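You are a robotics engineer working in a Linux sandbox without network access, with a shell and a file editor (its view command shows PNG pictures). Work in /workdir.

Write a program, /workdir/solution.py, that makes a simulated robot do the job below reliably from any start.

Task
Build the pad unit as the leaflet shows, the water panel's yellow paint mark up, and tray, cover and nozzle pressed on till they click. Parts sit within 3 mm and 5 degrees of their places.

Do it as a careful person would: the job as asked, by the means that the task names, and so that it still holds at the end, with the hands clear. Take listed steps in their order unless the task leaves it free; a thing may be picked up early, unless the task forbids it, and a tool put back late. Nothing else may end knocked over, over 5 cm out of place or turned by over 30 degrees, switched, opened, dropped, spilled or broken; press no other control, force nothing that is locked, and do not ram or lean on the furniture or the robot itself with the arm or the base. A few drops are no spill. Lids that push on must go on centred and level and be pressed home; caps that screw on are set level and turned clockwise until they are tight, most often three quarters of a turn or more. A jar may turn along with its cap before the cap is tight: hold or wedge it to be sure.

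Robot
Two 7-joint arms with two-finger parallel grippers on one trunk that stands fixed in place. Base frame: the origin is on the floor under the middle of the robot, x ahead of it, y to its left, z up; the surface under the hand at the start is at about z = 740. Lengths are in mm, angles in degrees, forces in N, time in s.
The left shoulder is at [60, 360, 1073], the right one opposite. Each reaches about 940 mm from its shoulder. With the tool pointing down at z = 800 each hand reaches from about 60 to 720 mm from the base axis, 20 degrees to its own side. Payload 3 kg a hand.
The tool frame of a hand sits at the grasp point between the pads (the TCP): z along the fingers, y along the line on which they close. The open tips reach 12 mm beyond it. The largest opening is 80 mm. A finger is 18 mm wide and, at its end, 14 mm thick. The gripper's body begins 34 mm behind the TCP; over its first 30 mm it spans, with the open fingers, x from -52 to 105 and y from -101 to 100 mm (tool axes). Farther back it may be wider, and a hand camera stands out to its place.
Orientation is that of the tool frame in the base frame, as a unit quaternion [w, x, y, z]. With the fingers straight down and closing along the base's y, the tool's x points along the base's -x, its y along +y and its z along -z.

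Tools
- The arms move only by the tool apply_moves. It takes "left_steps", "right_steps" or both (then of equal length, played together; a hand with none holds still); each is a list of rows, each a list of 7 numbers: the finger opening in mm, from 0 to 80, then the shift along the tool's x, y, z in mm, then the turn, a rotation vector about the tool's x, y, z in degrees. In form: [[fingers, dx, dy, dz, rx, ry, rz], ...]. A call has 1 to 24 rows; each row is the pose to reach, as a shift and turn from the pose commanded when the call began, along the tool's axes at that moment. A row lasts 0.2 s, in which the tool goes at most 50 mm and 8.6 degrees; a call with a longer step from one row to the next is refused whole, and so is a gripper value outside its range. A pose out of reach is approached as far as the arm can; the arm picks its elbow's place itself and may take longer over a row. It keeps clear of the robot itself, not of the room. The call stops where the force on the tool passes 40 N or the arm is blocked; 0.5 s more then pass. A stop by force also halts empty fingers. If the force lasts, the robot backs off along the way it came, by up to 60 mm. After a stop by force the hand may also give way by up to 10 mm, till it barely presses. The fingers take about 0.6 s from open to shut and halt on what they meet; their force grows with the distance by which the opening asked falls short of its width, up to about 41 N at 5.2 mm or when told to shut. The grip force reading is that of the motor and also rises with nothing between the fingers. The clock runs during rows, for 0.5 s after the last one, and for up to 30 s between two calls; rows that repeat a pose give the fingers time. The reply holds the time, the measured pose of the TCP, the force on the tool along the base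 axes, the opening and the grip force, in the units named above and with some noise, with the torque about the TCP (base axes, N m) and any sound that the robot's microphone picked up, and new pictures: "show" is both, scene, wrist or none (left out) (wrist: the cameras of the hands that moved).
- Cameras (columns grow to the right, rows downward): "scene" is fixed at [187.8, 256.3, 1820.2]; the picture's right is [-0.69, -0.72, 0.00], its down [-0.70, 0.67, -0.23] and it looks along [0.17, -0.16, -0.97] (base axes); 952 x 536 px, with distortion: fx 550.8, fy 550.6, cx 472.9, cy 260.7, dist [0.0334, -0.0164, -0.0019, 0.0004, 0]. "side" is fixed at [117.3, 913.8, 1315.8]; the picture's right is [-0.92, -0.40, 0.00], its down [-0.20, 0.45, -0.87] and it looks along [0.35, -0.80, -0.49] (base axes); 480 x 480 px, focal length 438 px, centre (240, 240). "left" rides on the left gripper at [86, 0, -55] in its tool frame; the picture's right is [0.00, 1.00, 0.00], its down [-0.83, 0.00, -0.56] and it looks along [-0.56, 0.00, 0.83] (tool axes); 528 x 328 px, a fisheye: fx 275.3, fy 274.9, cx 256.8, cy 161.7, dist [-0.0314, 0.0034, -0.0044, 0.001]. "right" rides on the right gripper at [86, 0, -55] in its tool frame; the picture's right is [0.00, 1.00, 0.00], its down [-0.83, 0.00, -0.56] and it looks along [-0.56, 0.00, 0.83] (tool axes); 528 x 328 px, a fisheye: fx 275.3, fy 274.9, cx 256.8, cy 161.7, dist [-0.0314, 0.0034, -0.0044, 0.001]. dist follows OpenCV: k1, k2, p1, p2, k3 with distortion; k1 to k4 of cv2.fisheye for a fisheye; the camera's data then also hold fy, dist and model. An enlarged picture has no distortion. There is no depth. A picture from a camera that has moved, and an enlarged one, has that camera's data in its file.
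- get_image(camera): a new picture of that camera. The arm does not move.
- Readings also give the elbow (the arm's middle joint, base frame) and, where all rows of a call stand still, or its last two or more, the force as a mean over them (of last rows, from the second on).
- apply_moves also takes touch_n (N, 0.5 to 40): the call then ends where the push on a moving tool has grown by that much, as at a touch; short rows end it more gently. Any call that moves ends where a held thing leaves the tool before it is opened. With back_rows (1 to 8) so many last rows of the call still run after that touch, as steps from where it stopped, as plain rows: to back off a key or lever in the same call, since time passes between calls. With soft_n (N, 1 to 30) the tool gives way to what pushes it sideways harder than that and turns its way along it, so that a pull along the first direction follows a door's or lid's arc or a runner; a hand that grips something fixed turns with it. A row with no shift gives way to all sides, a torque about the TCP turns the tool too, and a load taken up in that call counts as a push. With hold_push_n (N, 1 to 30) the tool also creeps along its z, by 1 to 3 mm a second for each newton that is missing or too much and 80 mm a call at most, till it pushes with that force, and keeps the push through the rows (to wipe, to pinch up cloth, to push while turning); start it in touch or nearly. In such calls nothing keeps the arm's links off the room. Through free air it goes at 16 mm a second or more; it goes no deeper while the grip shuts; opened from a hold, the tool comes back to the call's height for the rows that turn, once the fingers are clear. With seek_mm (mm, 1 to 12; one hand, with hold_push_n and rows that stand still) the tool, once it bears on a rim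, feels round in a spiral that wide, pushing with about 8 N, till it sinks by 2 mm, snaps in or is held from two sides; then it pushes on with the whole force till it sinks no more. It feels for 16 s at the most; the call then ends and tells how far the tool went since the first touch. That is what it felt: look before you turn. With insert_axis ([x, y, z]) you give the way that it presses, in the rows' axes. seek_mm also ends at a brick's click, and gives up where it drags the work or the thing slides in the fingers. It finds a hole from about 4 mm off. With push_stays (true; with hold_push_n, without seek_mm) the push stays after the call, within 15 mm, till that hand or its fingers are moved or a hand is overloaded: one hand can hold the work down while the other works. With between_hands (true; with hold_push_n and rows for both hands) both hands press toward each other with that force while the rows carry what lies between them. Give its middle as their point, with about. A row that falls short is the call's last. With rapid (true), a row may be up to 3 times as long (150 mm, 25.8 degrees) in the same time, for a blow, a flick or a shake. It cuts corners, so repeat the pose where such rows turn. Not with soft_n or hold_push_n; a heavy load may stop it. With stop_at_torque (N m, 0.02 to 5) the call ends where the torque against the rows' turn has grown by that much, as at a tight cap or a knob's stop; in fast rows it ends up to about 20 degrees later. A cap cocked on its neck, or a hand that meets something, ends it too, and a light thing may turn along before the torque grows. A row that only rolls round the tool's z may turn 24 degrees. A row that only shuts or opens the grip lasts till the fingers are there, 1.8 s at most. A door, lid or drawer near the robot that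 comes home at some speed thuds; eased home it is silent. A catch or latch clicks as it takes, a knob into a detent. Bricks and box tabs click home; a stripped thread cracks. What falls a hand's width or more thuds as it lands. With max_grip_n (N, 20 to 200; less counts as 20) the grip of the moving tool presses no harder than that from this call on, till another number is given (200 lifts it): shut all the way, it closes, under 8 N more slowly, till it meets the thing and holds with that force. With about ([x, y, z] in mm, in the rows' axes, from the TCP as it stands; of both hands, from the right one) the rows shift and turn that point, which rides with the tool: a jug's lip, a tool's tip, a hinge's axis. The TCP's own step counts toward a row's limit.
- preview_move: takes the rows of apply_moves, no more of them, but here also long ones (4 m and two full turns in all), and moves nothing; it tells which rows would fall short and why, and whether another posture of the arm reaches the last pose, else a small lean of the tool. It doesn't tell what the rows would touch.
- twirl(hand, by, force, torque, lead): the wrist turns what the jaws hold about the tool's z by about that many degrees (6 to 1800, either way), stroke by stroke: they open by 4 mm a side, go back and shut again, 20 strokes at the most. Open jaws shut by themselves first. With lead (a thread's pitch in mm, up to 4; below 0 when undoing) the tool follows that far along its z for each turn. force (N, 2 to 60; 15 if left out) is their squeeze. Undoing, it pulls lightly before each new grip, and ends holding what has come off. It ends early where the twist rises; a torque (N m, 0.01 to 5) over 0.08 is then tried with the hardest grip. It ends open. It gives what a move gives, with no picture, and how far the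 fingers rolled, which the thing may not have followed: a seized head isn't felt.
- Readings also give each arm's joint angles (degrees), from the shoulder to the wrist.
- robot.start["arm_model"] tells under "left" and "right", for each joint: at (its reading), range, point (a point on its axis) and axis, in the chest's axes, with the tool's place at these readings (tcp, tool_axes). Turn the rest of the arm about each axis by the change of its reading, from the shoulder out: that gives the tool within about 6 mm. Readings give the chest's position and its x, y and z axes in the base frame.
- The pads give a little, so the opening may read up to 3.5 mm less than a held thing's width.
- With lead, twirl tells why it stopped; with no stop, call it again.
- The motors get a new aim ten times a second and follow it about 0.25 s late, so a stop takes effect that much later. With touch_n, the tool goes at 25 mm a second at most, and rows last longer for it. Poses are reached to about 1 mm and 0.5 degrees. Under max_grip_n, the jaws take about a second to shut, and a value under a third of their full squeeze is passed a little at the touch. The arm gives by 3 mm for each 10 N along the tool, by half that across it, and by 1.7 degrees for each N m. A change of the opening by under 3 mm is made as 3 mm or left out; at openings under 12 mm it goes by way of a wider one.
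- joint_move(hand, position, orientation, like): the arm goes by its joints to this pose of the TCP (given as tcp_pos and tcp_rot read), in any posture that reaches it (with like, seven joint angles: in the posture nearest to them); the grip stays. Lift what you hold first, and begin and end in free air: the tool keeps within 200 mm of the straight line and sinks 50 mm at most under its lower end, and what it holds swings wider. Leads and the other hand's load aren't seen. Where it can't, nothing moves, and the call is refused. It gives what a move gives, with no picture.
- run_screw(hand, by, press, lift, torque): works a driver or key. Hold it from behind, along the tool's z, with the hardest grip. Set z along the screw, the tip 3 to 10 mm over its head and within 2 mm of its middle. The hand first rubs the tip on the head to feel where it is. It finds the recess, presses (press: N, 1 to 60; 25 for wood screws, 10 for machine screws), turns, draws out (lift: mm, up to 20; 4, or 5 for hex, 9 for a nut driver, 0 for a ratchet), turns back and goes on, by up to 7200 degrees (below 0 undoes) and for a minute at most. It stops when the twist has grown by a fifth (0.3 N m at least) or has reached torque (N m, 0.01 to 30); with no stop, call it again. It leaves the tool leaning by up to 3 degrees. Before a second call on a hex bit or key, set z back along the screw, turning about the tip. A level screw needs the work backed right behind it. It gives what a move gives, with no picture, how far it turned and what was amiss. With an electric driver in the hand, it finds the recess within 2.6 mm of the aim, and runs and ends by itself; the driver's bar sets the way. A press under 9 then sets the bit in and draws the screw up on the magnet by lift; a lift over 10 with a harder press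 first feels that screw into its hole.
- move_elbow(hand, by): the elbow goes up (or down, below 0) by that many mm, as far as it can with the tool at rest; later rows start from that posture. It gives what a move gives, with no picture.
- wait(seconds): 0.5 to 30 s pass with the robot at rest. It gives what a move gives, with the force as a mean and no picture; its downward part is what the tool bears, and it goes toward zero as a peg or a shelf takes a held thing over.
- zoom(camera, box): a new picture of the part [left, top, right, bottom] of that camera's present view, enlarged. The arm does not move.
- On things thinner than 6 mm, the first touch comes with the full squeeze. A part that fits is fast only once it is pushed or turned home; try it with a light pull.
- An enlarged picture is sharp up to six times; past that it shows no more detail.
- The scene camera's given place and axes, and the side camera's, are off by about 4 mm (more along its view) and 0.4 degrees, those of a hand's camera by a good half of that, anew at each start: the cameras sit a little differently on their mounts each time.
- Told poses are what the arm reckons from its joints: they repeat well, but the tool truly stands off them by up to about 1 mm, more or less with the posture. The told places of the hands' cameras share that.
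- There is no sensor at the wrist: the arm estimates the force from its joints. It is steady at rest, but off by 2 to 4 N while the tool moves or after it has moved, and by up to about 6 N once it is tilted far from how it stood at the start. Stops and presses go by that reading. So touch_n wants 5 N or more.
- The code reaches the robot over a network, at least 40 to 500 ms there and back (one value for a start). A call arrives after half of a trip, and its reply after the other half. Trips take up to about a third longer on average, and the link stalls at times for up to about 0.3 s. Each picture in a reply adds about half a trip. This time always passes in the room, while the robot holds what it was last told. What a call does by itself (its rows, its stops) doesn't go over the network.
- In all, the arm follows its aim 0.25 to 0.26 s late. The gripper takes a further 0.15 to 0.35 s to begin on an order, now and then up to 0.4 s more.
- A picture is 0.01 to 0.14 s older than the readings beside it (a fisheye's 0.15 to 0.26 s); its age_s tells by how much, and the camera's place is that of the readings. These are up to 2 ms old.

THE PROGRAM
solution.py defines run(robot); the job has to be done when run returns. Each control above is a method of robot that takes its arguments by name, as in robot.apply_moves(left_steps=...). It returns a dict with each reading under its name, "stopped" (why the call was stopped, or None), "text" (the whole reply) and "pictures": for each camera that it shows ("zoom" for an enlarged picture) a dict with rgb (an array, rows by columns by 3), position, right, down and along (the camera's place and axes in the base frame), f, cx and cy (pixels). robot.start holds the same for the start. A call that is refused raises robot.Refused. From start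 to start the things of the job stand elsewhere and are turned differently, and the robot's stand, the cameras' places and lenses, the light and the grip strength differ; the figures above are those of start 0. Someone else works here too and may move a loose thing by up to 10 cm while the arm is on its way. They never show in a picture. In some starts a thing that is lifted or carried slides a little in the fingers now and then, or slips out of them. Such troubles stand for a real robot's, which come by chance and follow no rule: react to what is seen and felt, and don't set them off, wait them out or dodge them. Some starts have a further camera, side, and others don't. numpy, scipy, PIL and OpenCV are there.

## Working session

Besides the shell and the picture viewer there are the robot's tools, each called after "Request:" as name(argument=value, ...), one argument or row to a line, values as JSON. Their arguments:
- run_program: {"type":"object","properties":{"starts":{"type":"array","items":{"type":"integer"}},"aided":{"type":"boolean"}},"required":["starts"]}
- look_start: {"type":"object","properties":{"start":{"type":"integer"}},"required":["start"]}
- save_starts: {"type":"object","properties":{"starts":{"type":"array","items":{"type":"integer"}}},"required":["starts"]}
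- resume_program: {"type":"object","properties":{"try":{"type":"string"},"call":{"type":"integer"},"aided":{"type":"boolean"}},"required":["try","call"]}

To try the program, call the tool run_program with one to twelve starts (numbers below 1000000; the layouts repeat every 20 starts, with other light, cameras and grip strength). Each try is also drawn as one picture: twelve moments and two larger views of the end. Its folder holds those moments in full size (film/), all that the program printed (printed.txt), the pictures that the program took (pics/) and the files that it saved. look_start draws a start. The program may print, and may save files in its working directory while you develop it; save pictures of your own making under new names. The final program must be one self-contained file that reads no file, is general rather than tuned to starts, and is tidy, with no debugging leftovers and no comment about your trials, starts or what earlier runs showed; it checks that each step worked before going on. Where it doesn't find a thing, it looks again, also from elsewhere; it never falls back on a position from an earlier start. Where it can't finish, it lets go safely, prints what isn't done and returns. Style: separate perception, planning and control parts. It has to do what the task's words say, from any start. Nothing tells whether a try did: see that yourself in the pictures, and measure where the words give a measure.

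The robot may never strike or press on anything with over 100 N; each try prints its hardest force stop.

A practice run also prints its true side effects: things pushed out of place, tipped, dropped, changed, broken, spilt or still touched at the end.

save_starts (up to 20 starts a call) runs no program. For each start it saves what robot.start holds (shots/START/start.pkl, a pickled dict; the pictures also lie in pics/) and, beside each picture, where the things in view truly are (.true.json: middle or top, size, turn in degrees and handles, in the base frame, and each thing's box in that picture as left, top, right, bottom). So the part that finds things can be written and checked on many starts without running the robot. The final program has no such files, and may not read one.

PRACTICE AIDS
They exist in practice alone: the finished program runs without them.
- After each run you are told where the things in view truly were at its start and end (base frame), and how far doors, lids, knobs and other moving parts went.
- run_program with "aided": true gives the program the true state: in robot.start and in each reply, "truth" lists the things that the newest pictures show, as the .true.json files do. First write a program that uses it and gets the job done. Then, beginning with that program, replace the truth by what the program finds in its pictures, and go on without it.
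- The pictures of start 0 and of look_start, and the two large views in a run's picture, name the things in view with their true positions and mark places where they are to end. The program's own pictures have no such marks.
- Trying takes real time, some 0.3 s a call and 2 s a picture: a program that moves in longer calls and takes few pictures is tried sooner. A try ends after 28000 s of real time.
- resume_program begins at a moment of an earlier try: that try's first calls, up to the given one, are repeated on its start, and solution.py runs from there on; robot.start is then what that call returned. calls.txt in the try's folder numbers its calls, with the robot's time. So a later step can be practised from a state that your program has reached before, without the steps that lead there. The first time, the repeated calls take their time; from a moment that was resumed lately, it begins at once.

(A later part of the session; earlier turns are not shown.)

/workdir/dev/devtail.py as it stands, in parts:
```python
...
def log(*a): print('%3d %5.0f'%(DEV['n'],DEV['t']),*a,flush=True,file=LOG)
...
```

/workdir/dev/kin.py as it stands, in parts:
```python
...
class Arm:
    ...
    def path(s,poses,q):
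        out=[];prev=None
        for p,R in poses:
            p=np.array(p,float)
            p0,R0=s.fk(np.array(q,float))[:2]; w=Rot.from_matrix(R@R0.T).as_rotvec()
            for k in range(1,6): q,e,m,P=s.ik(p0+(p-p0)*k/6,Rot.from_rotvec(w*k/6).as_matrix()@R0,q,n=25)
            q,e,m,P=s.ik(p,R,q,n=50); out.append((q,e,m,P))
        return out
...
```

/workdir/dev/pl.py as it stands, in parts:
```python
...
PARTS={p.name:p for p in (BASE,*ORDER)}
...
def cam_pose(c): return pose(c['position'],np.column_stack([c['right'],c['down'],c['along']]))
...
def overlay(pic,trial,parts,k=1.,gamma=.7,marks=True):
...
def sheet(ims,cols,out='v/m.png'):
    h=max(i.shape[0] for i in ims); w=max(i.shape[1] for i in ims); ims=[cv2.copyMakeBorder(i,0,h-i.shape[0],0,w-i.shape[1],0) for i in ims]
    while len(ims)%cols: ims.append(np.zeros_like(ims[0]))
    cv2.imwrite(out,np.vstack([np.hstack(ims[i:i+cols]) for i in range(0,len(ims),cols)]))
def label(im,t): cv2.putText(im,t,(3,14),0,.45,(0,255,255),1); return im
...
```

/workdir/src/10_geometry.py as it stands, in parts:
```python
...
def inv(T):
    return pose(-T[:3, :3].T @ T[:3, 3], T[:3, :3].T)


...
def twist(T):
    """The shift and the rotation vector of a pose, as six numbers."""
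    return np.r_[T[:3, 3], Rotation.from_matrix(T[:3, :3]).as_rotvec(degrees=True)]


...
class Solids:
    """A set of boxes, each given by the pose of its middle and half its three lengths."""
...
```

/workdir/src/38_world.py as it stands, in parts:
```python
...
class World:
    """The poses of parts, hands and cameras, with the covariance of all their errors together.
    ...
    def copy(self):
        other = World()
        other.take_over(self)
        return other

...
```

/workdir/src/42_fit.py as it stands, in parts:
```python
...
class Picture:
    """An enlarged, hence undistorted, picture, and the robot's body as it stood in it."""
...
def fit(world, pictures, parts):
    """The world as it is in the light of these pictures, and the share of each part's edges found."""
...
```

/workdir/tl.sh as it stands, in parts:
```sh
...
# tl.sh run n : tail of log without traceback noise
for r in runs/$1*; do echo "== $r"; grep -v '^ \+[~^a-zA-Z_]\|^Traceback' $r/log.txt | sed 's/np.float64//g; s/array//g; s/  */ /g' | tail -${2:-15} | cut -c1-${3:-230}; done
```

```bash
cd /workdir && sed 's/np.float64//g; s/array//g; s/  */ /g; s/\[ /[/g' runs/021_start27/log.txt | grep -v follow | cut -c1-200 | head -230
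```

```text
 7 10 #0 track l pads 0.75(0.72, 0.77, 4) d0.0/0.0
 8 10 #1 track r pads 0.74(0.72, 0.76, 4) d0.0/0.0
 10 10 #2 identify s base 0.86(0.87, 0.86, 33) d2.0/0.0
 12 10 #3 identify s frame 0.76(0.8, 0.73, 35) d3.2/0.1 T-B[0.2 2.7 -0.8] y-90.0 t90
 13 10 #4 identify s panel 0.85(0.85, 0.85, 11) d18.0/0.2 T-B[-0.4 0. -0.4] y-31.0 t90
 13 10 distinction 0.489
 13 10 #5 identify s panel 0.85(0.85, 0.85, 11) d18.0/0.2 T-B[-0.4 0. -0.4] y-31.0 t90
 13 10 distinction 0.019
 13 10 ends panel 0.470 0.470
 14 10 #6 identify s cover 0.89(0.9, 0.89, 20) d4.8/0.1 T-B[0.3 4.4 -0.7] y0.0 t0
 15 10 #7 identify s tray 0.74(0.77, 0.71, 28) d1.5/0.2 T-B[-0.3 2.4 -0.2] y-90.0 t0
 15 10 distinction 0.030
 15 10 #8 identify s tray 0.82(0.82, 0.82, 28) d1.5/0.2 T-B[-0.3 2.3 -0.1] y-90.0 t0
 15 10 distinction 0.233
 15 10 ends tray 0.203 0.203
 16 10 #9 identify s strainer 0.83(0.83, 0.83, 6) d1.5/3.2 T-B[-0.4 1.4 0. ] y-105.0 t0
 17 10 #10 identify s nozzle 0.82(0.85, 0.79, 14) d5.8/0.4 T-B[-0.6 1.8 0. ] y-16.0 t90
 17 10 distinction 0.543
 17 10 #11 identify s nozzle 0.59(0.61, 0.56, 15) d4.4/9.3 T-B[-0.9 -0.3 0. ] y-16.0 t90
 17 10 distinction 0.183
 19 10 #12 track lr base 0.70(0.72, 0.68, 29) d5.5/0.3; strainer 0.73(0.73, 0.73, 3) d5.2/0.4 T-B[-1. -3.7 0.8] y-105.0 t0; frame 0.64(0.7, 0.57, 29) d5.2/0.2 T-B[1.2 -2.3 -2.1] y-90.0 t90; panel 0.42
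 20 10 #13 track s frame 0.76(0.79, 0.74, 35) d0.3/0.1 T-B[1.1 -2.3 -2.1] y-90.0 t90
 21 10 #14 track s panel 0.84(0.84, 0.84, 11) d0.2/0.2 T-B[-1.4 -5.3 0.9] y-31.0 t90
 21 10 ends panel 0.465 0.935
 22 10 #15 track s cover 0.90(0.9, 0.91, 20) d0.1/0.1 T-B[0.8 -1.9 -2.6] y0.0 t0
 23 10 #16 track s tray 0.81(0.81, 0.81, 29) d0.1/0.1 T-B[-0.3 -2.6 -0.7] y-90.0 t0
 23 10 ends tray 0.185 0.388
 24 10 #17 track s strainer 0.82(0.82, 0.82, 6) d0.1/0.5 T-B[-1. -3.6 0.8] y-105.0 t0
 25 10 #18 track s nozzle 0.82(0.85, 0.8, 14) d0.0/0.0 T-B[-1.3 -3.6 0.8] y-16.0 t90
 25 10 plan strainer ('left', '6.5', ([0., 0., 24., 76., 163., 0.]), 54, ([57., 51., 0., 72., -0., 57., 4.]), ([590., -62., 758.]))
 30 32 #19 track l strainer 0.04(0.07, 0.02, 7) d1.7/0.0 T-B[-43.6 45.5 0.8] y-105.0 t0
 32 32 #20 identify l strainer 0.23(0.28, 0.17, 8) d5.1/1.2 T-B[-127.8 79.1 0.1] y-105.0 t0
 32 32 TROUBLE the strainer is no longer where it was
 37 41 #21 track s frame 0.77(0.8, 0.74, 35) d0.2/0.1 T-B[1.1 -2.3 -2. ] y-90.0 t90
 38 41 #22 track s panel 0.85(0.85, 0.85, 11) d0.3/0.1 T-B[-1.4 -5.2 1.1] y-32.0 t90
 38 41 ends panel 0.469 1.404
 39 41 #23 track s cover 0.90(0.9, 0.9, 20) d0.1/0.1 T-B[0.9 -1.9 -2.7] y0.0 t0
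 40 41 #24 track s tray 0.81(0.81, 0.81, 29) d0.1/0.1 T-B[-0.3 -2.7 -0.9] y-90.0 t0
 40 41 ends tray 0.176 0.564
 41 41 #25 track s nozzle 0.82(0.85, 0.8, 14) d0.0/0.0 T-B[-1.3 -3.5 0.9] y-16.0 t90
 43 41 #26 identify s strainer 0.82(0.82, 0.82, 5) d1.9/2.3 T-B[-1.2 -3.4 0. ] y-105.0 t0
 43 41 plan strainer ('left', '6.2', ([0., 0., 24., -121., -121., -13.]), 54, ([60., 48., 0., 77., -7., 65., -29.]), ([590., -62., 758.]))
 48 53 #27 track l strainer 0.80(0.8, 0.81, 7) d3.7/0.4 T-B[-0.5 0.2 -0.3] y-105.0 t0
 48 53 moved by 3.7
 54 62 unsettled [-0.47 -0.1 0.22 0.17 0.09 -0.16]
 59 72 unsettled [-0.17 0.52 0.04 0.17 -0.07 -0.16]
 61 73 #28 track l strainer 0.81(0.8, 0.82, 5) d0.8/0.2 T-B[0.1 0.6 -0.5] y-105.0 t0
 61 73 moved by 0.8
 65 79 unsettled [0.01 0.15 -0.09 -0.1 0.18 0.14]
 66 81 grip left strainer 35.8 32.2 [-0.4 1. 0.6]
 70 87 #29 track l strainer 0.76(0.75, 0.78, 4) d1.1/0.2 T-B[0.5 0.4 -1.3] y-105.0 t0
 74 92 #30 track l strainer 0.79(0.78, 0.8, 4) d1.4/0.1 T-B[0.7 -0.8 -0.7] y-43.0 t0; base 0.76(0.78, 0.74, 16) d1.6/0.1 T-B[0.1 -0.9 -0.4] y-90.0 t0
 74 92 views right 1 [([-287, 0, 40], 6.1, 11.4)]
 82 103 #31 track lr strainer 0.81(0.8, 0.82, 11) d0.9/2.0 T-B[0.9 -0.2 -0.4] y-43.0 t0; base 0.78(0.79, 0.77, 15) d0.6/0.0 T-B[0.7 -0.8 -0.4] y-90.0 t0
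 82 103 > strainer off [1.9 1.8 43. 2.3 0.3 -0.2] doubt [0.41 0.38 0.48] ('slid', ([1.1, -0. , -0.8, 0.5, 1.8, 0.1]))
 87 112 unsettled [0.82 0.13 0.03 0.12 -0.1 0.09]
 89 113 #32 track l strainer 0.80(0.78, 0.81, 4) d0.1/1.4 T-B[0.8 -0.5 -0.4] y-43.0 t2; base 0.76(0.78, 0.74, 14) d0.2/0.2 T-B[0.5 -0.9 -0.4] y-90.0 t0
 89 113 > strainer off [-0.2 1.1 14. -1.5 0.1 0.1] doubt [0.62 0.49 0.65] ('slid', ([1.7, -0. , -0.7, 0.5, 0.4, 0.1]))
 94 120 unsettled [-0.11 -0.53 -0.38 -0.31 -0.2 0.17]
 96 122 #33 track l strainer 0.80(0.79, 0.81, 4) d0.6/0.5 T-B[1.1 -0.3 -0.3] y-43.0 t1; base 0.76(0.78, 0.74, 14) d0.1/0.0 T-B[0.6 -0.9 -0.4] y-90.0 t0
 96 122 > strainer off [-0.3 -0.9 13.9 -0.7 -0.3 -0.2] doubt [0.62 0.5 0.67] ('slid', ([1.4, -0.1, -0.5, 0.4, -0.1, 0.1]))
100 128 unsettled [0.07 -0.16 -0.03 0.12 0.17 -0.12]
101 131 down True [-0.2 -1.1 0.3] False [-0.5 1.1 0.5]
103 132 #34 track l strainer 0.73(0.73, 0.73, 4) d0.8/0.5 T-B[0.4 -0.2 -0.1] y-43.0 t0; base 0.76(0.76, 0.75, 12) d0.3/0.1 T-B[0.3 -0.9 -0.4] y-90.0 t0
103 132 > strainer off [-0.2 -1.4 -0.3 -0.7 -0. 0.1] doubt [0.7 0.55 0.73] ('slid', ([0.9, -0. , -0.2, 0.3, -0.5, 0.1]))
107 137 #35 track l strainer 0.82(0.81, 0.82, 5) d0.7/0.4 T-B[0.8 -0.5 -0.1] y-43.0 t0; base 0.81(0.86, 0.77, 19) d0.4/0.0 T-B[0.7 -0.8 -0.4] y-90.0 t0
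107 137 > FINAL False strainer off [0.2 -1.1 -0.4 -0.3 -0. 0.1] doubt [0.4 0.41 0.85]
118 155 #36 track s frame 0.77(0.8, 0.74, 35) d0.5/0.1 T-B[1.5 -0.7 -1.6] y-90.0 t90
119 155 #37 track s panel 0.85(0.85, 0.85, 11) d0.6/0.1 T-B[-0.9 -3.6 0.3] y-26.0 t90
119 155 ends panel 0.466 1.870
120 155 #38 track s cover 0.91(0.9, 0.91, 20) d0.4/0.1 T-B[1.2 -0.1 -2.3] y0.0 t0
121 155 #39 track s tray 0.81(0.81, 0.81, 29) d0.5/0.1 T-B[0.2 -1. -1.5] y-90.0 t0
121 155 ends tray 0.188 0.752
122 155 #40 track s nozzle 0.82(0.85, 0.79, 14) d0.5/0.0 T-B[-0.7 -1.6 0. ] y-16.0 t90
122 155 plan frame ('left', '5.0', ([-23., -128., 112., 127., 0., 127.]), 40.3, ([27., 10., 0., 137., 0., 33., -153.]), ([589., -64., 798.]))
127 164 #41 track l frame 0.74(0.8, 0.68, 19) d1.6/0.2 T-B[1.2 1. -1.2] y-90.0 t90
127 164 moved by 2.1
133 173 unsettled [0.18 0.25 -0.02 0.31 -0.1 0.37]
138 182 unsettled [0.17 -0.07 -0.11 0.19 -0.1 -0.09]
140 183 #42 track l frame 0.88(0.89, 0.88, 7) d1.8/0.1 T-B[2.8 0.7 -1.2] y-90.0 t90
140 183 moved by 2.0
144 190 unsettled [-0.11 0.14 0.04 -0.18 -0.18 -0.43]
145 192 grip left frame 12.0 32.7 [-1.9 0. 1.7]
149 198 #43 track l frame 0.89(0.89, 0.9, 7) d2.8/1.6 T-B[2.4 0.3 -1.8] y-90.0 t90
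155 207 #44 track l frame 0.86(0.86, 0.86, 8) d3.5/1.1 T-B[0.6 0.5 5. ] y-90.0 t1; base 0.00 d0.0/0.0 T-B[0.7 -0.8 -0.4] y-90.0 t0
155 207 #45 track l frame 0.86(0.86, 0.86, 8) d3.5/1.1 T-B[0.6 0.5 5. ] y-90.0 t1
155 207 views right 1 [([195, 0, 232], 13.5, 15.3)]
164 217 #46 track lrrr frame 0.73(0.75, 0.72, 19) d1.5/0.2 T-B[-0.7 -0. 2.9] y-90.0 t1; base 0.63(0.66, 0.59, 46) d0.8/0.1 T-B[0.3 -0.1 -0.5] y-90.0 t0
164 217 > frame off [-1.2 0.8 92.1 -0.2 1.2 -0.4] doubt [0.68 0.43 0.67] ('slid', ([-0.8, -0. , 0.8, 0.1, 0.3, -0.4]))
171 223 #47 track lrrr frame 0.78(0.8, 0.77, 30) d0.6/0.2 T-B[-0.6 -0.2 2.8] y-90.0 t0; base 0.70(0.71, 0.68, 36) d0.2/0.0 T-B[0.4 -0.1 -0.5] y-90.0 t0
171 223 > frame off [-0.2 0.1 64.2 -0.1 -0.1 0.4] doubt [0.49 0.27 0.55] ('slid', ([-0.7, 0. , 1.1, 0.3, 0.5, -0.4]))
175 230 unsettled [-0.57 0.52 0.41 0.19 -0.06 0.02]
180 238 unsettled [-0.11 -0.05 -0.14 -0.29 0.11 0.03]
185 239 #48 track lrrr frame 0.79(0.8, 0.78, 32) d0.2/0.1 T-B[-0.9 0.1 3. ] y-90.0 t0; base 0.75(0.75, 0.74, 30) d0.3/0.1 T-B[0.7 -0. -0.4] y-90.0 t0
185 239 > frame off [1.3 0.3 44.1 0.1 -0.1 -0.3] doubt [0.41 0.23 0.49] ('slid', ([-1.1, 0. , 1.3, 0.3, 0.4, -0.3]))
189 246 unsettled [-0.63 0.48 -0.15 -0.11 0.05 -0.01]
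191 253 down True [-0.1 -0.4 -2.4] False [-2.7 -2.3 1.6]
196 254 #49 track lrrr frame 0.75(0.76, 0.74, 33) d1.1/1.1 T-B[-2.7 0.6 3.7] y-90.0 t0; base 0.69(0.75, 0.63, 42) d0.1/0.0 T-B[0.8 0. -0.4] y-90.0 t0
196 254 > frame off [0.1 -1.3 -2.6 -0.4 0.9 0.1] doubt [0.4 0.21 0.53] ('slid', ([0.3, 0.2, 3.3, 0.4, -0.6, -0.9]))
205 261 #50 track lllrrr frame 0.70(0.74, 0.66, 50) d0.3/0.2 T-B[-2.2 0.6 3. ] y-90.0 t0; base 0.62(0.71, 0.53, 58) d0.2/0.1 T-B[0.9 -0.1 -0.5] y-90.0 t0
205 261 > FINAL False frame off [0.2 -1.3 -2.9 -0.4 0.7 0. ] doubt [0.25 0.16 0.32]
215 280 #51 track s panel 0.85(0.85, 0.86, 11) d1.5/0.2 T-B[-0.6 -3. 0.3] y-26.0 t90
215 280 ends panel 0.469 2.339
216 280 #52 track s cover 0.91(0.9, 0.91, 20) d1.3/0.3 T-B[1.5 0.2 -2.3] y0.0 t0
217 280 #53 track s tray 0.82(0.82, 0.82, 30) d0.4/0.3 T-B[0.3 -0.7 -2. ] y-90.0 t0
217 280 ends tray 0.204 0.956
218 280 #54 track s nozzle 0.80(0.81, 0.78, 14) d1.2/0.2 T-B[-0.4 -1.1 -0.2] y-16.0 t90
218 280 plan panel ('right', '6.8', ([0., -106., 60., -69., -69., -69.]), 69, ([-2., -24., 0., 144., -0., 59., -2.]), ([591., -66., 1048.]))
221 284 #55 track r panel 0.86(0.85, 0.87, 9) d3.0/0.2 T-B[-1.6 -0.2 0.1] y-26.0 t90
221 284 ends panel 0.238 2.577
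221 284 moved by 3.6
227 294 unsettled [0.34 0.38 -0.14 -0.23 -0.28 0.1 ]
232 303 unsettled [0.2 0.15 1.11 -0.23 -0.17 0.1 ]
234 304 #56 track r panel 0.85(0.84, 0.86, 7) d0.5/0.1 T-B[-1.1 -0.3 0.1] y-26.0 t90
234 304 ends panel 0.371 2.947
234 304 moved by 0.7
238 310 unsettled [-0.19 0.32 0.2 -0.2 -0.24 0.04]
239 314 grip right panel 41.0 31.6 [-0.2 1.1 1.1]
243 319 #57 track r panel 0.85(0.85, 0.86, 7) d0.5/0.2 T-B[-1.1 -1.2 0.5] y26.0 t90
249 327 #58 track r panel 0.82(0.82, 0.82, 7) d1.5/0.1 T-B[-0.9 -0.3 1.6] y-90.0 t2; frame 0.00 d0.0/0.0 T-B[-2.3 0.6 3. ] y-90.0 t0; base 0.00 d0.0/0.0 T-B[0.9 -0.1 -0.5] y-90.0 t0
249 327 #59 track r panel 0.82(0.82, 0.82, 7) d1.5/0.1 T-B[-0.9 -0.3 1.6] y-90.0 t2
249 327 views left 52 [([-186, 156, 290], 21.7, 22.7), ([-33, 189, 228], 21.0, 22.7), ([33, 189, 228], 21.6, 23.3)]
255 333 #60 track llr panel 0.87(0.87, 0.88, 13) d1.6/0.5 T-B[-1.7 0.9 1.8] y-90.0 t2; frame 0.58(0.7, 0.47, 31) d2.4/0.4 T-B[-0.4 -0.6 3.3] y-90.0 t0; base 0.71(0.73, 0.7, 17) d1.4/0.3
255 333 > panel off [-2.7 -5.4 306. -0.4 -0.5 -0.3] doubt [1.41 0.79 1.29] ('slid', ([-1.3, 0.2, -2.2, 0. , 0. , -0.5]))
260 342 unsettled [-0.07 0.29 0.44 0.19 -0.38 0.05]
264 343 #61 track llr panel 0.87(0.86, 0.87, 16) d0.9/0.4 T-B[-1.3 0.6 0.9] y-89.0 t2; frame 0.76(0.78, 0.75, 24) d0.9/0.1 T-B[0.2 -0.8 3.5] y-90.0 t0; base 0.46(0.49, 0.44, 9) d0.6/0.0
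264 343 > panel off [-4.3 0.5 277. -0.6 0.4 0.2] doubt [1.31 0.79 1.04] ('slid', ([-0.8, 0.2, -1.2, 0.1, -0.2, -0.2]))
269 351 unsettled [-0.42 -0.12 0.03 -0.13 -0.01 -0.03]
273 352 #62 track llr panel 0.84(0.84, 0.84, 16) d0.2/0.2 T-B[-0.8 0.2 1. ] y-90.0 t1; frame 0.76(0.78, 0.73, 24) d0.3/0.1 T-B[0.1 -0.9 3.7] y-90.0 t0; base 0.56(0.58, 0.54, 9) d0.2/0.0
273 352 > panel off [-5.1 -0. 277.1 -0.1 0.1 0. ] doubt [1.4 0.78 1.05] ('slid', ([-0.5, 0.1, -1.1, 0.1, -0.3, -0. ]))
278 361 unsettled [-0.45 -0.61 0.19 -0.11 0.15 0.21]
282 362 #63 track llr panel 0.86(0.86, 0.86, 15) d0.3/0.2 T-B[-1.4 0.9 1.4] y-90.0 t1; frame 0.75(0.78, 0.72, 22) d0.2/0.0 T-B[0.2 -0.9 3.8] y-90.0 t0; base 0.61(0.64, 0.59, 11) d0.4/0.1
282 362 > panel off [-5.2 0.2 256.9 -0. 0.2 -0.1] doubt [1.34 0.93 1.1 ] ('slid', ([-0.4, -0. , -1.1, 0. , -0.5, -0.1]))
286 369 unsettled [-0.25 0.32 -0.35 -0.18 0.28 0.22]
292 384 unsettled [0.09 -0.53 0.26 -0.07 0.28 0.11]
296 385 #64 track llr panel 0.88(0.87, 0.88, 15) d2.9/0.5 T-B[0.8 -1.9 1.8] y-90.0 t1; frame 0.72(0.74, 0.71, 22) d0.5/0.2 T-B[-0.1 -1.1 4. ] y-90.0 t0; base 0.66(0.67, 0.66, 16) d0.2/0.0 T-B[1.1 -1.1
296 385 > panel off [-3.9 3. 111.7 0.3 0.5 0.1] doubt [1.21 1.33 1.21] ('slid', ([-1.5, -0. , 1.1, 0.3, -0.3, 0.4]))
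302 390 #65 track llr panel 0.85(0.85, 0.86, 16) d0.8/0.4 T-B[0.2 -1.4 2.2] y-90.0 t1; frame 0.73(0.74, 0.71, 22) d0.4/0.1 T-B[-0.2 -1.2 4.1] y-90.0 t0; base 0.67(0.68, 0.66, 16) d0.3/0.1 T-B[1.4 -1.2
302 390 > panel off [-2.7 -0.4 111.4 0.1 -0.1 0.2] doubt [1.26 1.25 1.18] ('slid', ([-2.4, 0.1, 0.1, 0.5, 0. , 0.5]))
306 397 unsettled [-0.54 0.28 -0.28 -0.25 0.04 0.22]
306 397 second panel ('left', '4.6', ([0., 0., 113., 127., 127., 0.]), 65, ([38., 31., 0., 49., 1., 101., -51.]), None)
310 400 #66 track lr panel 0.86(0.85, 0.86, 12) d0.4/0.3 T-B[0. -1.2 1.8] y-90.0 t1; frame 0.00 d0.1/0.0 T-B[-0.2 -1.2 4.1] y-90.0 t0; base 0.00 d0.1/0.0 T-B[1.4 -1.2 -0.5] y-90.0 t0
310 400 #67 track lr panel 0.86(0.85, 0.86, 12) d0.4/0.3 T-B[0. -1.2 1.8] y-90.0 t1
310 400 > panel off [-1.5 0.2 111.8 -0.1 0. -0.4] doubt [2.43 1.8 1.35] ('slid', ([-1.9, 0.1, 0.3, 0.3, -0.1, 0.3]))
316 411 unsettled [-0.71 -0.11 0.22 0.25 0.03 -0.16]
321 420 unsettled [-0.42 0.07 0.02 -0.24 0.19 0. ]
322 423 grip left panel 41.0 32.2 [-1.4 0.3 1.2]
328 428 #68 track lrr panel 0.83(0.82, 0.83, 9) d0.8/0.6 T-B[0.3 -1.5 1. ] y-90.0 t1; frame 0.57(0.61, 0.53, 6) d0.9/0.6 T-B[1.7 -1.5 3.8] y-90.0 t0; base 0.40(0.44, 0.36, 3) d0.7/0.2 T-B[2.1 -1.3 -0.
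328 428 > panel off [2.1 -0.8 111.3 -0.5 0.2 -0.1] doubt [3.68 2.95 1.5 ] ('slid', ([0.5, -0.2, -0.1, -0.1, -0.7, -0. ]))
333 440 unsettled [0.59 0.17 -0.33 0.02 0.03 0.08]
336 441 #69 track lr panel 0.82(0.82, 0.82, 6) d0.6/0.3 T-B[-0.5 -0.6 1.2] y-90.0 t1; frame 0.55(0.56, 0.54, 3) d0.4/0.2 T-B[0.7 -1.4 3.7] y-90.0 t0; base 0.45(0.49, 0.42, 3) d0.5/0.0 T-B[1.6 -1.2 -0.
336 441 > panel off [0. 0.2 25. -0.2 0.2 -0.2] doubt [4.17 7.94 4.1 ] ('slid', ([0.5, -0.2, 0.2, -0.1, -0.9, 0.1]))
340 448 unsettled [0.24 -0.26 0.04 -0.03 0.03 0.02]
341 452 down True [-0.6 0. 1.9] False [-0.8 0.5 1. ]
344 453 #70 track lr panel 0.83(0.83, 0.83, 5) d0.8/0.2 T-B[0.2 -0.9 2. ] y-90.0 t1; frame 0.60(0.6, 0.6, 3) d0.2/0.1 T-B[0.8 -1.3 3.6] y-90.0 t0; base 0.43(0.46, 0.4, 3) d0.2/0.0 T-B[1.5 -1.1 -0.5] y
344 453 > panel off [-0.4 0.6 1.1 0.1 0.2 -0. ] doubt [4.67 9.68 5.04] ('slid', ([0.5, -0.2, 0.9, -0. , -0.8, 0. ]))
352 459 #71 track llrrr panel 0.79(0.8, 0.79, 17) d2.4/1.2 T-B[-0.4 1. 0.6] y-90.0 t0; frame 0.42(0.64, 0.2, 33) d2.4/0.6 T-B[0.6 -2. 2.4] y-90.0 t0; base 0.40(0.43, 0.37, 3) d1.8/0.1 T-B[1.4 -2.9 -0.
352 459 > FINAL False panel off [-1.1 -1.9 1.3 0.5 -0.4 0.1] doubt [4.71 1.62 2.42]
360 475 #72 track s cover 0.91(0.9, 0.91, 20) d2.7/0.1 T-B[1.2 0.5 -2.4] y0.0 t0
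361 475 #73 track s tray 0.82(0.82, 0.81, 30) d2.3/0.1 T-B[0.3 -0.7 -2.1] y-90.0 t0
361 475 ends tray 0.256 1.212
362 475 #74 track s nozzle 0.81(0.83, 0.78, 13) d2.2/0.1 T-B[-0.4 -0.9 -0.3] y-16.0 t90
362 475 plan tray ('right', '4.0', ([0., 20., 1., 127., -127., 0.]), 80, ([41., 8., 0., 140., -0., 33., -49.]), ([588., -65., 1088.]))
367 483 #75 track r tray 0.72(0.79, 0.64, 22) d0.7/0.5 T-B[-0.1 -0.5 -2.6] y-90.0 t0
367 483 ends tray -0.090 1.122
367 483 moved by 1.7
372 491 unsettled [0.24 -0.69 -0.03 0.03 0.01 -0.32]
377 500 unsettled [0.23 -0.43 0.13 -0.13 0.01 0.17]
379 501 #76 track r tray 0.68(0.75, 0.6, 17) d0.5/0.1 T-B[-0.1 -0.3 -2.2] y-90.0 t0
379 501 ends tray 0.060 1.182
379 501 moved by 0.8
383 507 unsettled [-0.12 0.13 0.38 0.18 -0.33 0.19]
384 509 grip right tray 70.2 32.7 [-0.3 1.1 -0.6]
388 514 #77 track r tray 0.73(0.76, 0.7, 16) d0.9/0.3 T-B[-0.3 0.1 -2.2] y-90.0 t0
393 520 #78 track r tray 0.75(0.79, 0.7, 16) d0.3/0.3 T-B[-0.3 -0.1 -1.9] y-90.0 t1; frame 0.00 d0.0/0.0 T-B[0.5 -1.7 2.3] y-90.0 t0; base 0.00 d0.0/0.0 T-B[1.2 -2.4 -0.6] y-90.0 t0
393 520 #79 track r tray 0.75(0.79, 0.7, 16) d0.3/0.3 T-B[-0.3 -0.1 -1.9] y-90.0 t1
393 520 views left 44 [([-130, 225, 138], 11.6, 12.6), ([-260, 0, 138], 11.1, 13.0), ([45, 256, 138], 12.0, 13.0)]
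400 526 #80 track lllr tray 0.75(0.8, 0.69, 45) d2.2/0.3 T-B[1.1 -1.6 -0.2] y-90.0 t1; frame 0.50(0.61, 0.39, 21) d1.3/0.7 T-B[-0.1 -1.6 1.6] y-90.0 t0; base 0.45(0.48, 0.41, 4) d1.0/0.3 T-B[0.3 -2.1 
400 526 > tray off [-1.7 1.8 80.2 0.1 0.3 0.7] doubt [0.54 0.39 0.5 ] ('slid', ([-1.9, 0. , -0. , -0.1, 0.1, -0.3]))
405 535 unsettled [-0.28 -0.29 -0.62 0.18 0.08 0.08]
411 536 #81 track lllrr tray 0.72(0.76, 0.68, 53) d0.2/0.4 T-B[1.4 -1.5 -0.6] y-91.0 t0; frame 0.65(0.69, 0.62, 18) d0.4/0.1 T-B[-0.3 -1.3 1.7] y-90.0 t0; base 0.53(0.54, 0.52, 7) d0.6/0.1 T-B[0.3 -1.
411 536 > tray off [-0.3 0.6 52.8 0.2 0.2 -0.1] doubt [0.45 0.33 0.45] ('slid', ([-1.5, -0.1, -0.2, -0.5, -0.1, -0.4]))
415 544 unsettled [-0.18 0.15 -0.13 0.16 -0.01 0.05]
420 552 unsettled [-0.03 -0.13 -0.01 0.17 0.15 -0.03]
425 553 #82 track llrr tray 0.73(0.75, 0.71, 42) d0.4/0.2 T-B[1.1 -1.7 -1. ] y-91.0 t0; frame 0.64(0.66, 0.63, 14) d0.4/0.1 T-B[-0.2 -1.1 1.6] y-90.0 t0; base 0.54(0.55, 0.53, 7) d0.3/0.1 T-B[1.4 -1.1
425 553 > tray off [-0. 0.6 32.1 0. -0. 0. ] doubt [0.5 0.38 0.49] ('slid', ([-1.7, -0.2, -0.2, -0.7, -0.2, -0.3]))
426 559 down True [-0.5 -0.1 3.5] False [-0.6 2.1 1. ]
430 560 #83 track lrr tray 0.71(0.74, 0.69, 34) d0.1/0.2 T-B[0.8 -1.3 -0.3] y-91.0 t0; frame 0.62(0.65, 0.6, 11) d1.0/0.1 T-B[0. -1.3 1.5] y-90.0 t0; base 0.60(0.6, 0.6, 8) d0.6/0.1 T-B[1.1 -0.6 -0.6]
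430 560 > tray off [-1.4 1. 3.3 -0.1 0.4 0.1] doubt [0.49 0.4 0.6 ] ('slid', ([-1.6, -0.2, -0.3, -0.8, -0.4, -0.4]))
431 566 TEXT ['heard: snap']
431 566 press [-0.2 1.9 1.1] True [-2.2 -0.8 2.3]
435 567 #84 track lrr tray 0.68(0.73, 0.64, 32) d0.8/0.8 T-B[0.8 -1.7 -0.8] y-91.0 t0; frame 0.68(0.69, 0.66, 11) d0.5/0.4 T-B[-0.5 -0.5 2.3] y-90.0 t0; base 0.59(0.59, 0.58, 8) d0.2/0.1 T-B[1.1 -0.3 
435 567 > tray off [-2.7 2.3 1.6 -0. -0. 0.5] doubt [0.5 0.4 0.64] ('slid', ([-1.6, -0.2, -0.9, -1.4, 0.1, -0.4]))
442 574 #85 track llrr tray 0.77(0.77, 0.76, 76) d1.3/0.6 T-B[1.5 -1.2 -1.8] y-91.0 t0; frame 0.70(0.7, 0.7, 13) d0.3/0.2 T-B[-0.5 -0.4 1.3] y-90.0 t0; base 0.56(0.56, 0.56, 7) d0.2/0.0 T-B[0.9 -0.3 -
442 574 > FINAL True tray off [-3.2 2.2 2.6 -0.4 -0.3 0.5] doubt [0.5 0.41 0.56]
448 584 #86 track s cover 0.91(0.9, 0.91, 20) d3.1/0.3 T-B[1.3 0.3 -2.5] y0.0 t0
449 584 #87 track s nozzle 0.83(0.85, 0.82, 12) d1.4/0.2 T-B[-0.5 -1.2 -0.3] y-16.0 t90
449 584 plan cover ('left', '6.0', ([0., 0., -1., 127., 127., 0.]), 45, ([12., 14., 0., 137., -1., 29., 13.]), ([588., -65., 1112.]))
453 591 #88 track l cover 0.85(0.89, 0.8, 15) d0.6/0.1 T-B[1.5 0. -3. ] y0.0 t0
453 591 moved by 0.7
459 600 unsettled [0.34 0.44 0.02 -0.01 0.13 -0.07]
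464 609 unsettled [-0.03 0.46 -0.24 -0.12 0.24 -0.07]
466 610 #89 track l cover 0.72(0.8, 0.64, 13) d1.5/0.1 T-B[3. -0.1 -3.1] y0.0 t0
466 610 moved by 1.5
470 616 unsettled [-0.41 0.94 -0.34 -0.01 -0.33 -0.05]
471 618 grip left cover 26.0 32.2 [-1.7 -0.8 -0.7]
475 624 #90 track l cover 0.68(0.71, 0.64, 10) d0.8/0.5 T-B[3.8 -0.3 -3.1] y0.0 t0
480 630 #91 track l cover 0.67(0.77, 0.58, 10) d4.4/0.2 T-B[0.1 -4.7 -5.2] y-91.0 t0; tray 0.84(0.84, 0.84, 4) d0.2/0.0 T-B[1.6 -1.2 -1.7] y-91.0 t0; frame 0.00 d0.2/0.0 T-B[-0.3 -0.5 1.4] y-90.0 t0
480 630 #92 track l cover 0.67(0.77, 0.58, 10) d4.4/0.2 T-B[0.1 -4.7 -5.2] y-91.0 t0; tray 0.84(0.84, 0.84, 4) d0.2/0.0 T-B[1.6 -1.2 -1.7] y-91.0 t0
480 630 views right 38 [([-188, 69, 107], 7.2, 8.9), ([32, -182, 220], 7.4, 9.0), ([-238, 87, 135], 7.3, 9.0)]
489 640 #93 track lrrr cover 0.73(0.76, 0.71, 25) d4.3/0.5 T-B[0.6 -1.1 -2.3] y-91.0 t0; tray 0.75(0.81, 0.68, 46) d0.3/0.3 T-B[1.9 -1. -1.6] y-91.0 t0; frame 0.44(0.45, 0.43, 6) d0.5/0.2 T-B[0.4 -0.7
489 640 > cover off [-0. -2.1 36.1 -0.2 -0.4 -0. ] doubt [0.35 0.3 0.27] ('slid', ([-1.6, -0.2, 6.7, -0.3, 0.2, -0. ]))
494 649 unsettled [-0.35 -0.13 0.16 0.04 0.15 0.01]
500 650 #94 track llrrr cover 0.80(0.81, 0.79, 33) d0.5/0.1 T-B[0.3 -1. -2.2] y-91.0 t1; tray 0.75(0.77, 0.73, 25) d0.5/0.1 T-B[1.4 -0.8 -1.6] y-91.0 t0; frame 0.49(0.55, 0.43, 9) d0.4/0.5 T-B[0.7 -2.
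500 650 > cover off [-1. -0.2 13.1 0.3 0.2 0.1] doubt [0.33 0.25 0.27] ('slid', ([-1. , -0.2, 6.1, -0.2, 0.2, -0.1]))
504 658 unsettled [-0.09 -0.09 0.76 0.18 0.09 -0.1 ]
505 661 down True [0.4 -0.4 1.1] False [-2.4 0.2 -0.1]
511 662 #95 track llrrr cover 0.78(0.82, 0.75, 28) d0.2/0.4 T-B[1.1 -1.8 -2.4] y-91.0 t0; tray 0.76(0.81, 0.72, 27) d0.1/0.2 T-B[1.3 -1. -1.7] y-91.0 t0; frame 0.51(0.57, 0.44, 9) d0.1/0.1 T-B[0.5 -2.
511 662 > cover off [0.2 -0.3 1.2 0.1 -0.1 0. ] doubt [0.35 0.24 0.38] ('slid', ([-0.7, -0.1, 5.9, -0. , 0.6, -0.1]))
512 668 TEXT ['heard: snap']
512 668 press [1.1 -0.4 -1.4] True [0.3 2.4 0.3]
518 669 #96 track llrrr cover 0.78(0.82, 0.75, 28) d1.6/0.2 T-B[1.3 -1.6 -2.5] y-91.0 t0; tray 0.80(0.81, 0.79, 30) d0.5/0.3 T-B[0.9 -2.2 -1.7] y-91.0 t0; frame 0.48(0.53, 0.42, 9) d0.2/0.2 T-B[0.3 -2
518 669 > cover off [0.6 -0.8 0.3 0.3 -0.1 0.3] doubt [0.24 0.21 0.29] ('slid', ([-0.3, -0.2, 4.1, 0.1, 0.8, -0.1]))
526 676 #97 track llrrr cover 0.86(0.88, 0.84, 42) d0.8/0.1 T-B[1. -0.9 -2.4] y-91.0 t0; tray 0.77(0.83, 0.7, 47) d0.3/0.3 T-B[1.1 -1. -1.7] y-91.0 t0; frame 0.53(0.59, 0.47, 9) d0.1/0.1 T-B[0.3 -2.3 
526 676 > FINAL True cover off [-0. -0.2 0.2 0.1 -0.3 0. ] doubt [0.24 0.18 0.24]
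534 692 #98 track s nozzle 0.83(0.85, 0.81, 12) d0.1/0.2 T-B[-0.6 -1.2 -0.2] y-16.0 t90
534 692 plan nozzle ('right', '13.8', ([3., 0., 22., -0., -90., -0.]), 30.5, ([4., 15., 0., 138., -0., 27., -69.]), ([588., -65., 1112.]))
534 692 aside nozzle ('right', '5.9', ([3., 0., 7., -0., -90., -0.]), 30, ([6., 16., 0., 137., -0., 28., -68.]), ([409., 62., 763.]))
538 702 #99 track r nozzle 0.84(0.84, 0.84, 15) d1.4/0.4 T-B[-0.7 0.2 -0.3] y-16.0 t90
538 702 moved by 1.5
```

```bash
cd /workdir && cat > lg.sh <<'E'
#!/bin/bash
# lg.sh run from to [width] : log lines with call numbers in range
sed 's/np.float64//g; s/array//g; s/  */ /g; s/\[ /[/g; s/^ //' runs/$1/log.txt | grep -v 'follow\|unsettled' | awk -v a=${2:-0} -v b=${3:-99999} '$1>=a && $1<=b' | cut -c1-${4:-190}
E
chmod +x lg.sh; grep -n "TROUBLE\|FINAL" runs/021_start20/log.txt runs/021_start24/log.txt | cut -c1-170; tail -1 runs/021*/log.txt; ./lg.sh 021_start27 535 640 | tail -22; ls runs/021_start27/pics | head -14; du -sh runs/021*
```

```text
runs/021_start20/log.txt:55: 75    85   > FINAL False strainer off [-0.3  0.2 -0.9  1.   0.8 -0. ] doubt [0.3  0.35 0.34]
runs/021_start20/log.txt:112:194   251 TROUBLE the frame could not be picked up
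runs/021_start20/log.txt:164:316   394   > FINAL False frame off [ 0.   1.7 25.5  6.7  1.5 -0.6] doubt [0.17 0.2  0.39]
runs/021_start20/log.txt:222:422   528 TROUBLE the panel could not be lined up
runs/021_start20/log.txt:272:535   672   > FINAL False panel off [-2.1 -9.7 -3.6 -3.2  0.6  0.7] doubt [4.   2.37 2.91]
runs/021_start20/log.txt:315:632   784 TROUBLE the tray could not be lined up
runs/021_start20/log.txt:340:684   838 TROUBLE the tray could not be lined up
runs/021_start20/log.txt:365:741   896 TROUBLE the tray could not be lined up
runs/021_start20/log.txt:388:784   942 TROUBLE the right hand was stopped: stopped in row 4 (right hand): the force on the tool passed its limit at 40 N (the readings are
runs/021_start20/log.txt:413:806   966 TROUBLE the tray met something on its way down
runs/021_start20/log.txt:462:857  1018   > FINAL False tray off [-0.  -0.7 21.2 -6.7  0.5 -1.1] doubt [5.68 3.64 5.44]
runs/021_start20/log.txt:558:934  1113   > FINAL False cover off [  0.7  -0.8 -29.5   3.7   0.5   0.4] doubt [5.51 3.89 6.64]
runs/021_start20/log.txt:582:946  1125 TROUBLE there is no room to grasp the nozzle
runs/021_start20/log.txt:586:947  1125 TROUBLE there is no room to grasp the nozzle
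runs/021_start20/log.txt:590:948  1125 TROUBLE there is no room to grasp the nozzle
runs/021_start20/log.txt:594:949  1125 TROUBLE there is no room to grasp the nozzle
runs/021_start20/log.txt:598:950  1125 TROUBLE there is no room to grasp the nozzle
runs/021_start20/log.txt:602:951  1125 TROUBLE there is no room to grasp the nozzle
runs/021_start24/log.txt:77:115   135   > FINAL False strainer off [ 0.5  0.9 -0.1  0.4  0.6  0.2] doubt [0.26 0.29 0.27]
runs/021_start24/log.txt:119:220   249   > FINAL False frame off [ 1.  -1.1 -2.8 -0.3  0.1 -0.1] doubt [0.21 0.14 0.26]
runs/021_start24/log.txt:181:368   430   > FINAL False panel off [-0.5 -5.6  0.7 -1.5 -0.4 -0.3] doubt [4.7  1.37 2.43]
runs/021_start24/log.txt:202:393   464 TROUBLE the fingers met something on the way to a part
runs/021_start24/log.txt:225:428   513 TROUBLE the tray slipped out of the left hand
runs/021_start24/log.txt:253:468   566 TROUBLE the tray slipped out of the left hand
runs/021_start24/log.txt:302:572   688   > FINAL True tray off [ 2.7  0.2  4.3 -0.5  0.4  0.2] doubt [0.31 0.19 0.64]
runs/021_start24/log.txt:337:645   778   > FINAL True cover off [ 0.4  0.8  0.  -0.3  1.  -0.1] doubt [0.16 0.13 0.36]
runs/021_start24/log.txt:395:727   878 TROUBLE the left hand was stopped: stopped in row 2 (left hand): the force on the tool passed its limit at 40 N (the readings are f
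runs/021_start24/log.txt:474:776   944 TROUBLE the fingers met something on the way to a part
runs/021_start24/log.txt:508:804   983 TROUBLE the left hand was stopped: stopped in row 3 (left hand): the force on the tool passed its limit at 40 N (the readings are f
runs/021_start24/log.txt:580:855  1060 TROUBLE the fingers closed to 0 mm on the nozzle
runs/021_start24/log.txt:605:869  1076 TROUBLE the nozzle is no longer where it was
runs/021_start24/log.txt:680:903  1111 TROUBLE the fingers met something on the way to a part
587 775 #105 track r nozzle 0.79(0.8, 0.79, 11) d0.3/0.1 T-B[0.6 -0. -1.1] y29.0 t90
587 775 moved by 0.4
592 783 grip right nozzle 15.8 32.3 [0.5 0. -0.9]
594 787 #106 track nozzle 0.00 d0.0/0.0 T-B[1.1 0.2 -80.9] y29.0 t90
594 787 #107 track nozzle 0.00 d0.0/0.0 T-B[1.1 0.2 -80.9] y29.0 t90
598 794 #108 track nozzle 0.00 d0.0/0.0; cover 0.00 d0.0/0.0; tray 0.00 d0.0/0.0
598 794 #109 track nozzle 0.00 d0.0/0.0; cover 0.00 d0.0/0.0; tray 0.00 d0.0/0.0
598 794 views left 13 [([67, 117, 161], 10.9, 12.7), ([32, 184, 222], 13.2, 14.5), ([93, 161, 222], 13.3, 15.7)]
602 800 #110 track l nozzle 0.88(0.88, 0.89, 8) d0.6/0.9 T-B[0.9 0.4 0.5] y90.0 t1; cover 0.80(0.84, 0.76, 12) d0.5/0.1 T-B[0.5 -1.1 -2.3] y-91.0 t0; tray 0.88(0.9, 0.87, 11) d0.6/0.1 T-B[0.
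602 800 > nozzle off [0.2 0.4 50.8 -1.1 -0.2 -0. ] doubt [0.55 0.87 0.9 ] ('slid', ([-0.5, 0.2, 0.4, 0. , -0.3, 0.9]))
610 809 #111 track lr nozzle 0.86(0.85, 0.86, 7) d0.9/0.2 T-B[0.9 -0.3 0. ] y90.0 t1; cover 0.71(0.79, 0.64, 13) d0.4/0.1 T-B[0.8 -0.8 -2.1] y-91.0 t0; tray 0.86(0.88, 0.84, 9) d0.2/0.1 T-B[
610 809 > nozzle off [-0. -0.4 21.4 0.1 0.3 -0.3] doubt [0.43 0.64 0.43] ('slid', ([-0.1, 0.3, 0.2, -0.1, -0.1, 0.8]))
615 819 down True [-0.4 0.2 3.6] False [4.9 5.5 -2.5]
618 820 #112 track lr nozzle 0.84(0.83, 0.85, 5) d0.7/0.2 T-B[0.7 -0.8 -0.8] y90.0 t1; cover 0.79(0.83, 0.74, 11) d0.1/0.0 T-B[0.8 -0.8 -2.2] y-91.0 t0; tray 0.85(0.88, 0.82, 9) d0.2/0.1 T-B
618 820 > nozzle off [-0.1 0.1 4.1 0. -0.4 -0.3] doubt [0.63 0.76 0.4 ] ('slid', ([0.5, 0.2, -0.4, -0.2, -0.3, 0.8]))
619 826 TEXT ['heard: snap']
619 826 press [-0.4 0. -2.4] True [3.1 4.8 -2.4]
622 827 #113 track lr nozzle 0.84(0.82, 0.85, 5) d1.0/0.8 T-B[1.1 -0.9 -0.5] y90.0 t1; cover 0.75(0.81, 0.69, 11) d0.5/0.1 T-B[0.3 -0.8 -2.4] y-91.0 t0; tray 0.83(0.87, 0.78, 9) d0.5/0.1 T-B
622 827 > nozzle off [-0.1 -0.1 -1.4 -0.4 -0.7 0. ] doubt [0.64 0.85 0.39] ('slid', ([1.4, 0.2, -0.2, -0.2, -1.1, 0.8]))
627 833 #114 track lr nozzle 0.83(0.86, 0.79, 19) d0.3/1.0 T-B[0.9 -1. -0.3] y90.0 t1; cover 0.68(0.81, 0.54, 16) d0.3/0.1 T-B[0.9 -0.8 -2.3] y-91.0 t0; tray 0.86(0.89, 0.83, 17) d0.4/0.4 T-
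627 833 > FINAL True nozzle off [-0. -0.1 -1.5 0.5 -0.6 -0.2] doubt [0.42 0.43 0.26]
633 846 cpu 36.909644231
000_left.json
000_left.png
000_right.json
000_right.png
000_scene.json
000_scene.png
000_side.json
000_side.png
008_zoom.json
008_zoom.png
009_zoom.json
009_zoom.png
011_zoom.json
011_zoom.png
117M	runs/021_start20
130M	runs/021_start24
89M	runs/021_start27tail: option used in invalid context -- 1
```

```bash
cd /workdir && cat > dev/rp.py <<'E'
# replay tools
exec(open('/workdir/dev/pl.py').read())
def key(k): return PARTS.get(k,k)
def load_world(d):
    W=World(); W.local={key(k):v for k,v in d['local'].items() if k!='pads'}; W.carrier={key(k):key(v) for k,v in d['carrier'].items()}; W.slot={key(k):v for k,v in d['slot'].items()}
    W.covariance=d['covariance'].astype(float); W.mounted=[PARTS[p] for p in d['mounted']]; return W
_D={}
def run_data(run):
    if run not in _D: _D[run]=pickle.load(open(f'runs/{run}/dev.pkl','rb'))
    return _D[run]
def load_pic(run,n,cam,poses,half):
    f=f'runs/{run}/pics/{n:03d}_zoom'; c=json.load(open(f+'.json')); c['rgb']=cv2.imread(f+'.png')[...,::-1].copy()
    p=Picture(c,cam,Solids(poses.astype(float),half)); p.n=n; p.told=cam_pose(c); return p
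def load_fit(run,i):
    F=run_data(run)['fits'][i]
    return load_world(F['prior']),load_world(F['post']),[load_pic(run,*p) for p in F['pics']],[PARTS[p] for p in F['parts']]
E
cat > dev/sf.py <<'E'
# sf.py run fit[:pic,pic] ... [-c cols] [-k scale] [-r refit] [-g gamma]
exec(open('/workdir/dev/rp.py').read())
import argparse; A=argparse.ArgumentParser(); A.add_argument('run'); A.add_argument('fits',nargs='+'); A.add_argument('-c',type=int,default=2); A.add_argument('-k',type=float,default=1.); A.add_argument('-r',action='store_true'); A.add_argument('-p',action='store_true'); A.add_argument('-n',action='store_true'); A.add_argument('-g',type=float,default=.7); a=A.parse_args()
ims=[]
for spec in a.fits:
    i,_,sel=spec.partition(':'); W,T,pics,parts=load_fit(a.run,int(i))
    if a.r:
        T,sup=fit(W,pics,parts); print(i,{p.name:(round(float(v),2),twist(inv(W[p])@T[p])) for p,v in sup.items()})
    for j,p in enumerate(pics):
        if not sel or str(j) in sel.split(','):
            im=overlay(p,W if a.p else T,[] if a.n else parts,a.k*528/max(p.size)*(1.4 if p.camera=='scene' else 1),a.g); ims.append(label(im,f'#{i}:{j} {p.camera} n{p.n} f{p.f:.0f}'))
sheet(ims,a.c)
E
head -12 runs/021_start27/calls.txt; ls runs/021_start27/pics | grep png | head -12
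```

```text
1 1.8 s apply_moves
2 3.7 s apply_moves
3 5.4 s joint_move
4 7.1 s joint_move
5 8.8 s joint_move
6 10.0 s wait
7 10.2 s zoom
8 10.4 s zoom
9 10.7 s zoom
10 12.0 s zoom
11 12.3 s zoom
12 13.8 s zoom
000_left.png
000_right.png
000_scene.png
000_side.png
008_zoom.png
009_zoom.png
011_zoom.png
012_zoom.png
013_zoom.png
014_zoom.png
015_zoom.png
016_zoom.png
```

```bash
cd /workdir && export OMP_NUM_THREADS=1 && python - <<'E'
import re
s=open('/workdir/dev/rp.py').read()
s=s.replace("f=f'runs/{run}/pics/{n:03d}_zoom';","f=_pics(run)[n];")
s=s.replace("def load_pic(","""_P={}
def _pics(run):
    if run not in _P:
        calls=[int(l.split()[0]) for l in open(f'runs/{run}/calls.txt') if l.split()[-1]=='zoom']
        files=sorted(glob.glob(f'runs/{run}/pics/*_zoom.png'),key=lambda f:int(os.path.basename(f).split('_')[0]))
        if len(calls)!=len(files): print('calls',len(calls),'files',len(files))
        _P[run]={n:f[:-4] for n,f in zip(calls,files)}
    return _P[run]
def load_pic(""")
open('/workdir/dev/rp.py','w').write(s)
E
python dev/sf.py 021_start27 50 -c 3 -k 1.2
```

```text
(no output)
```

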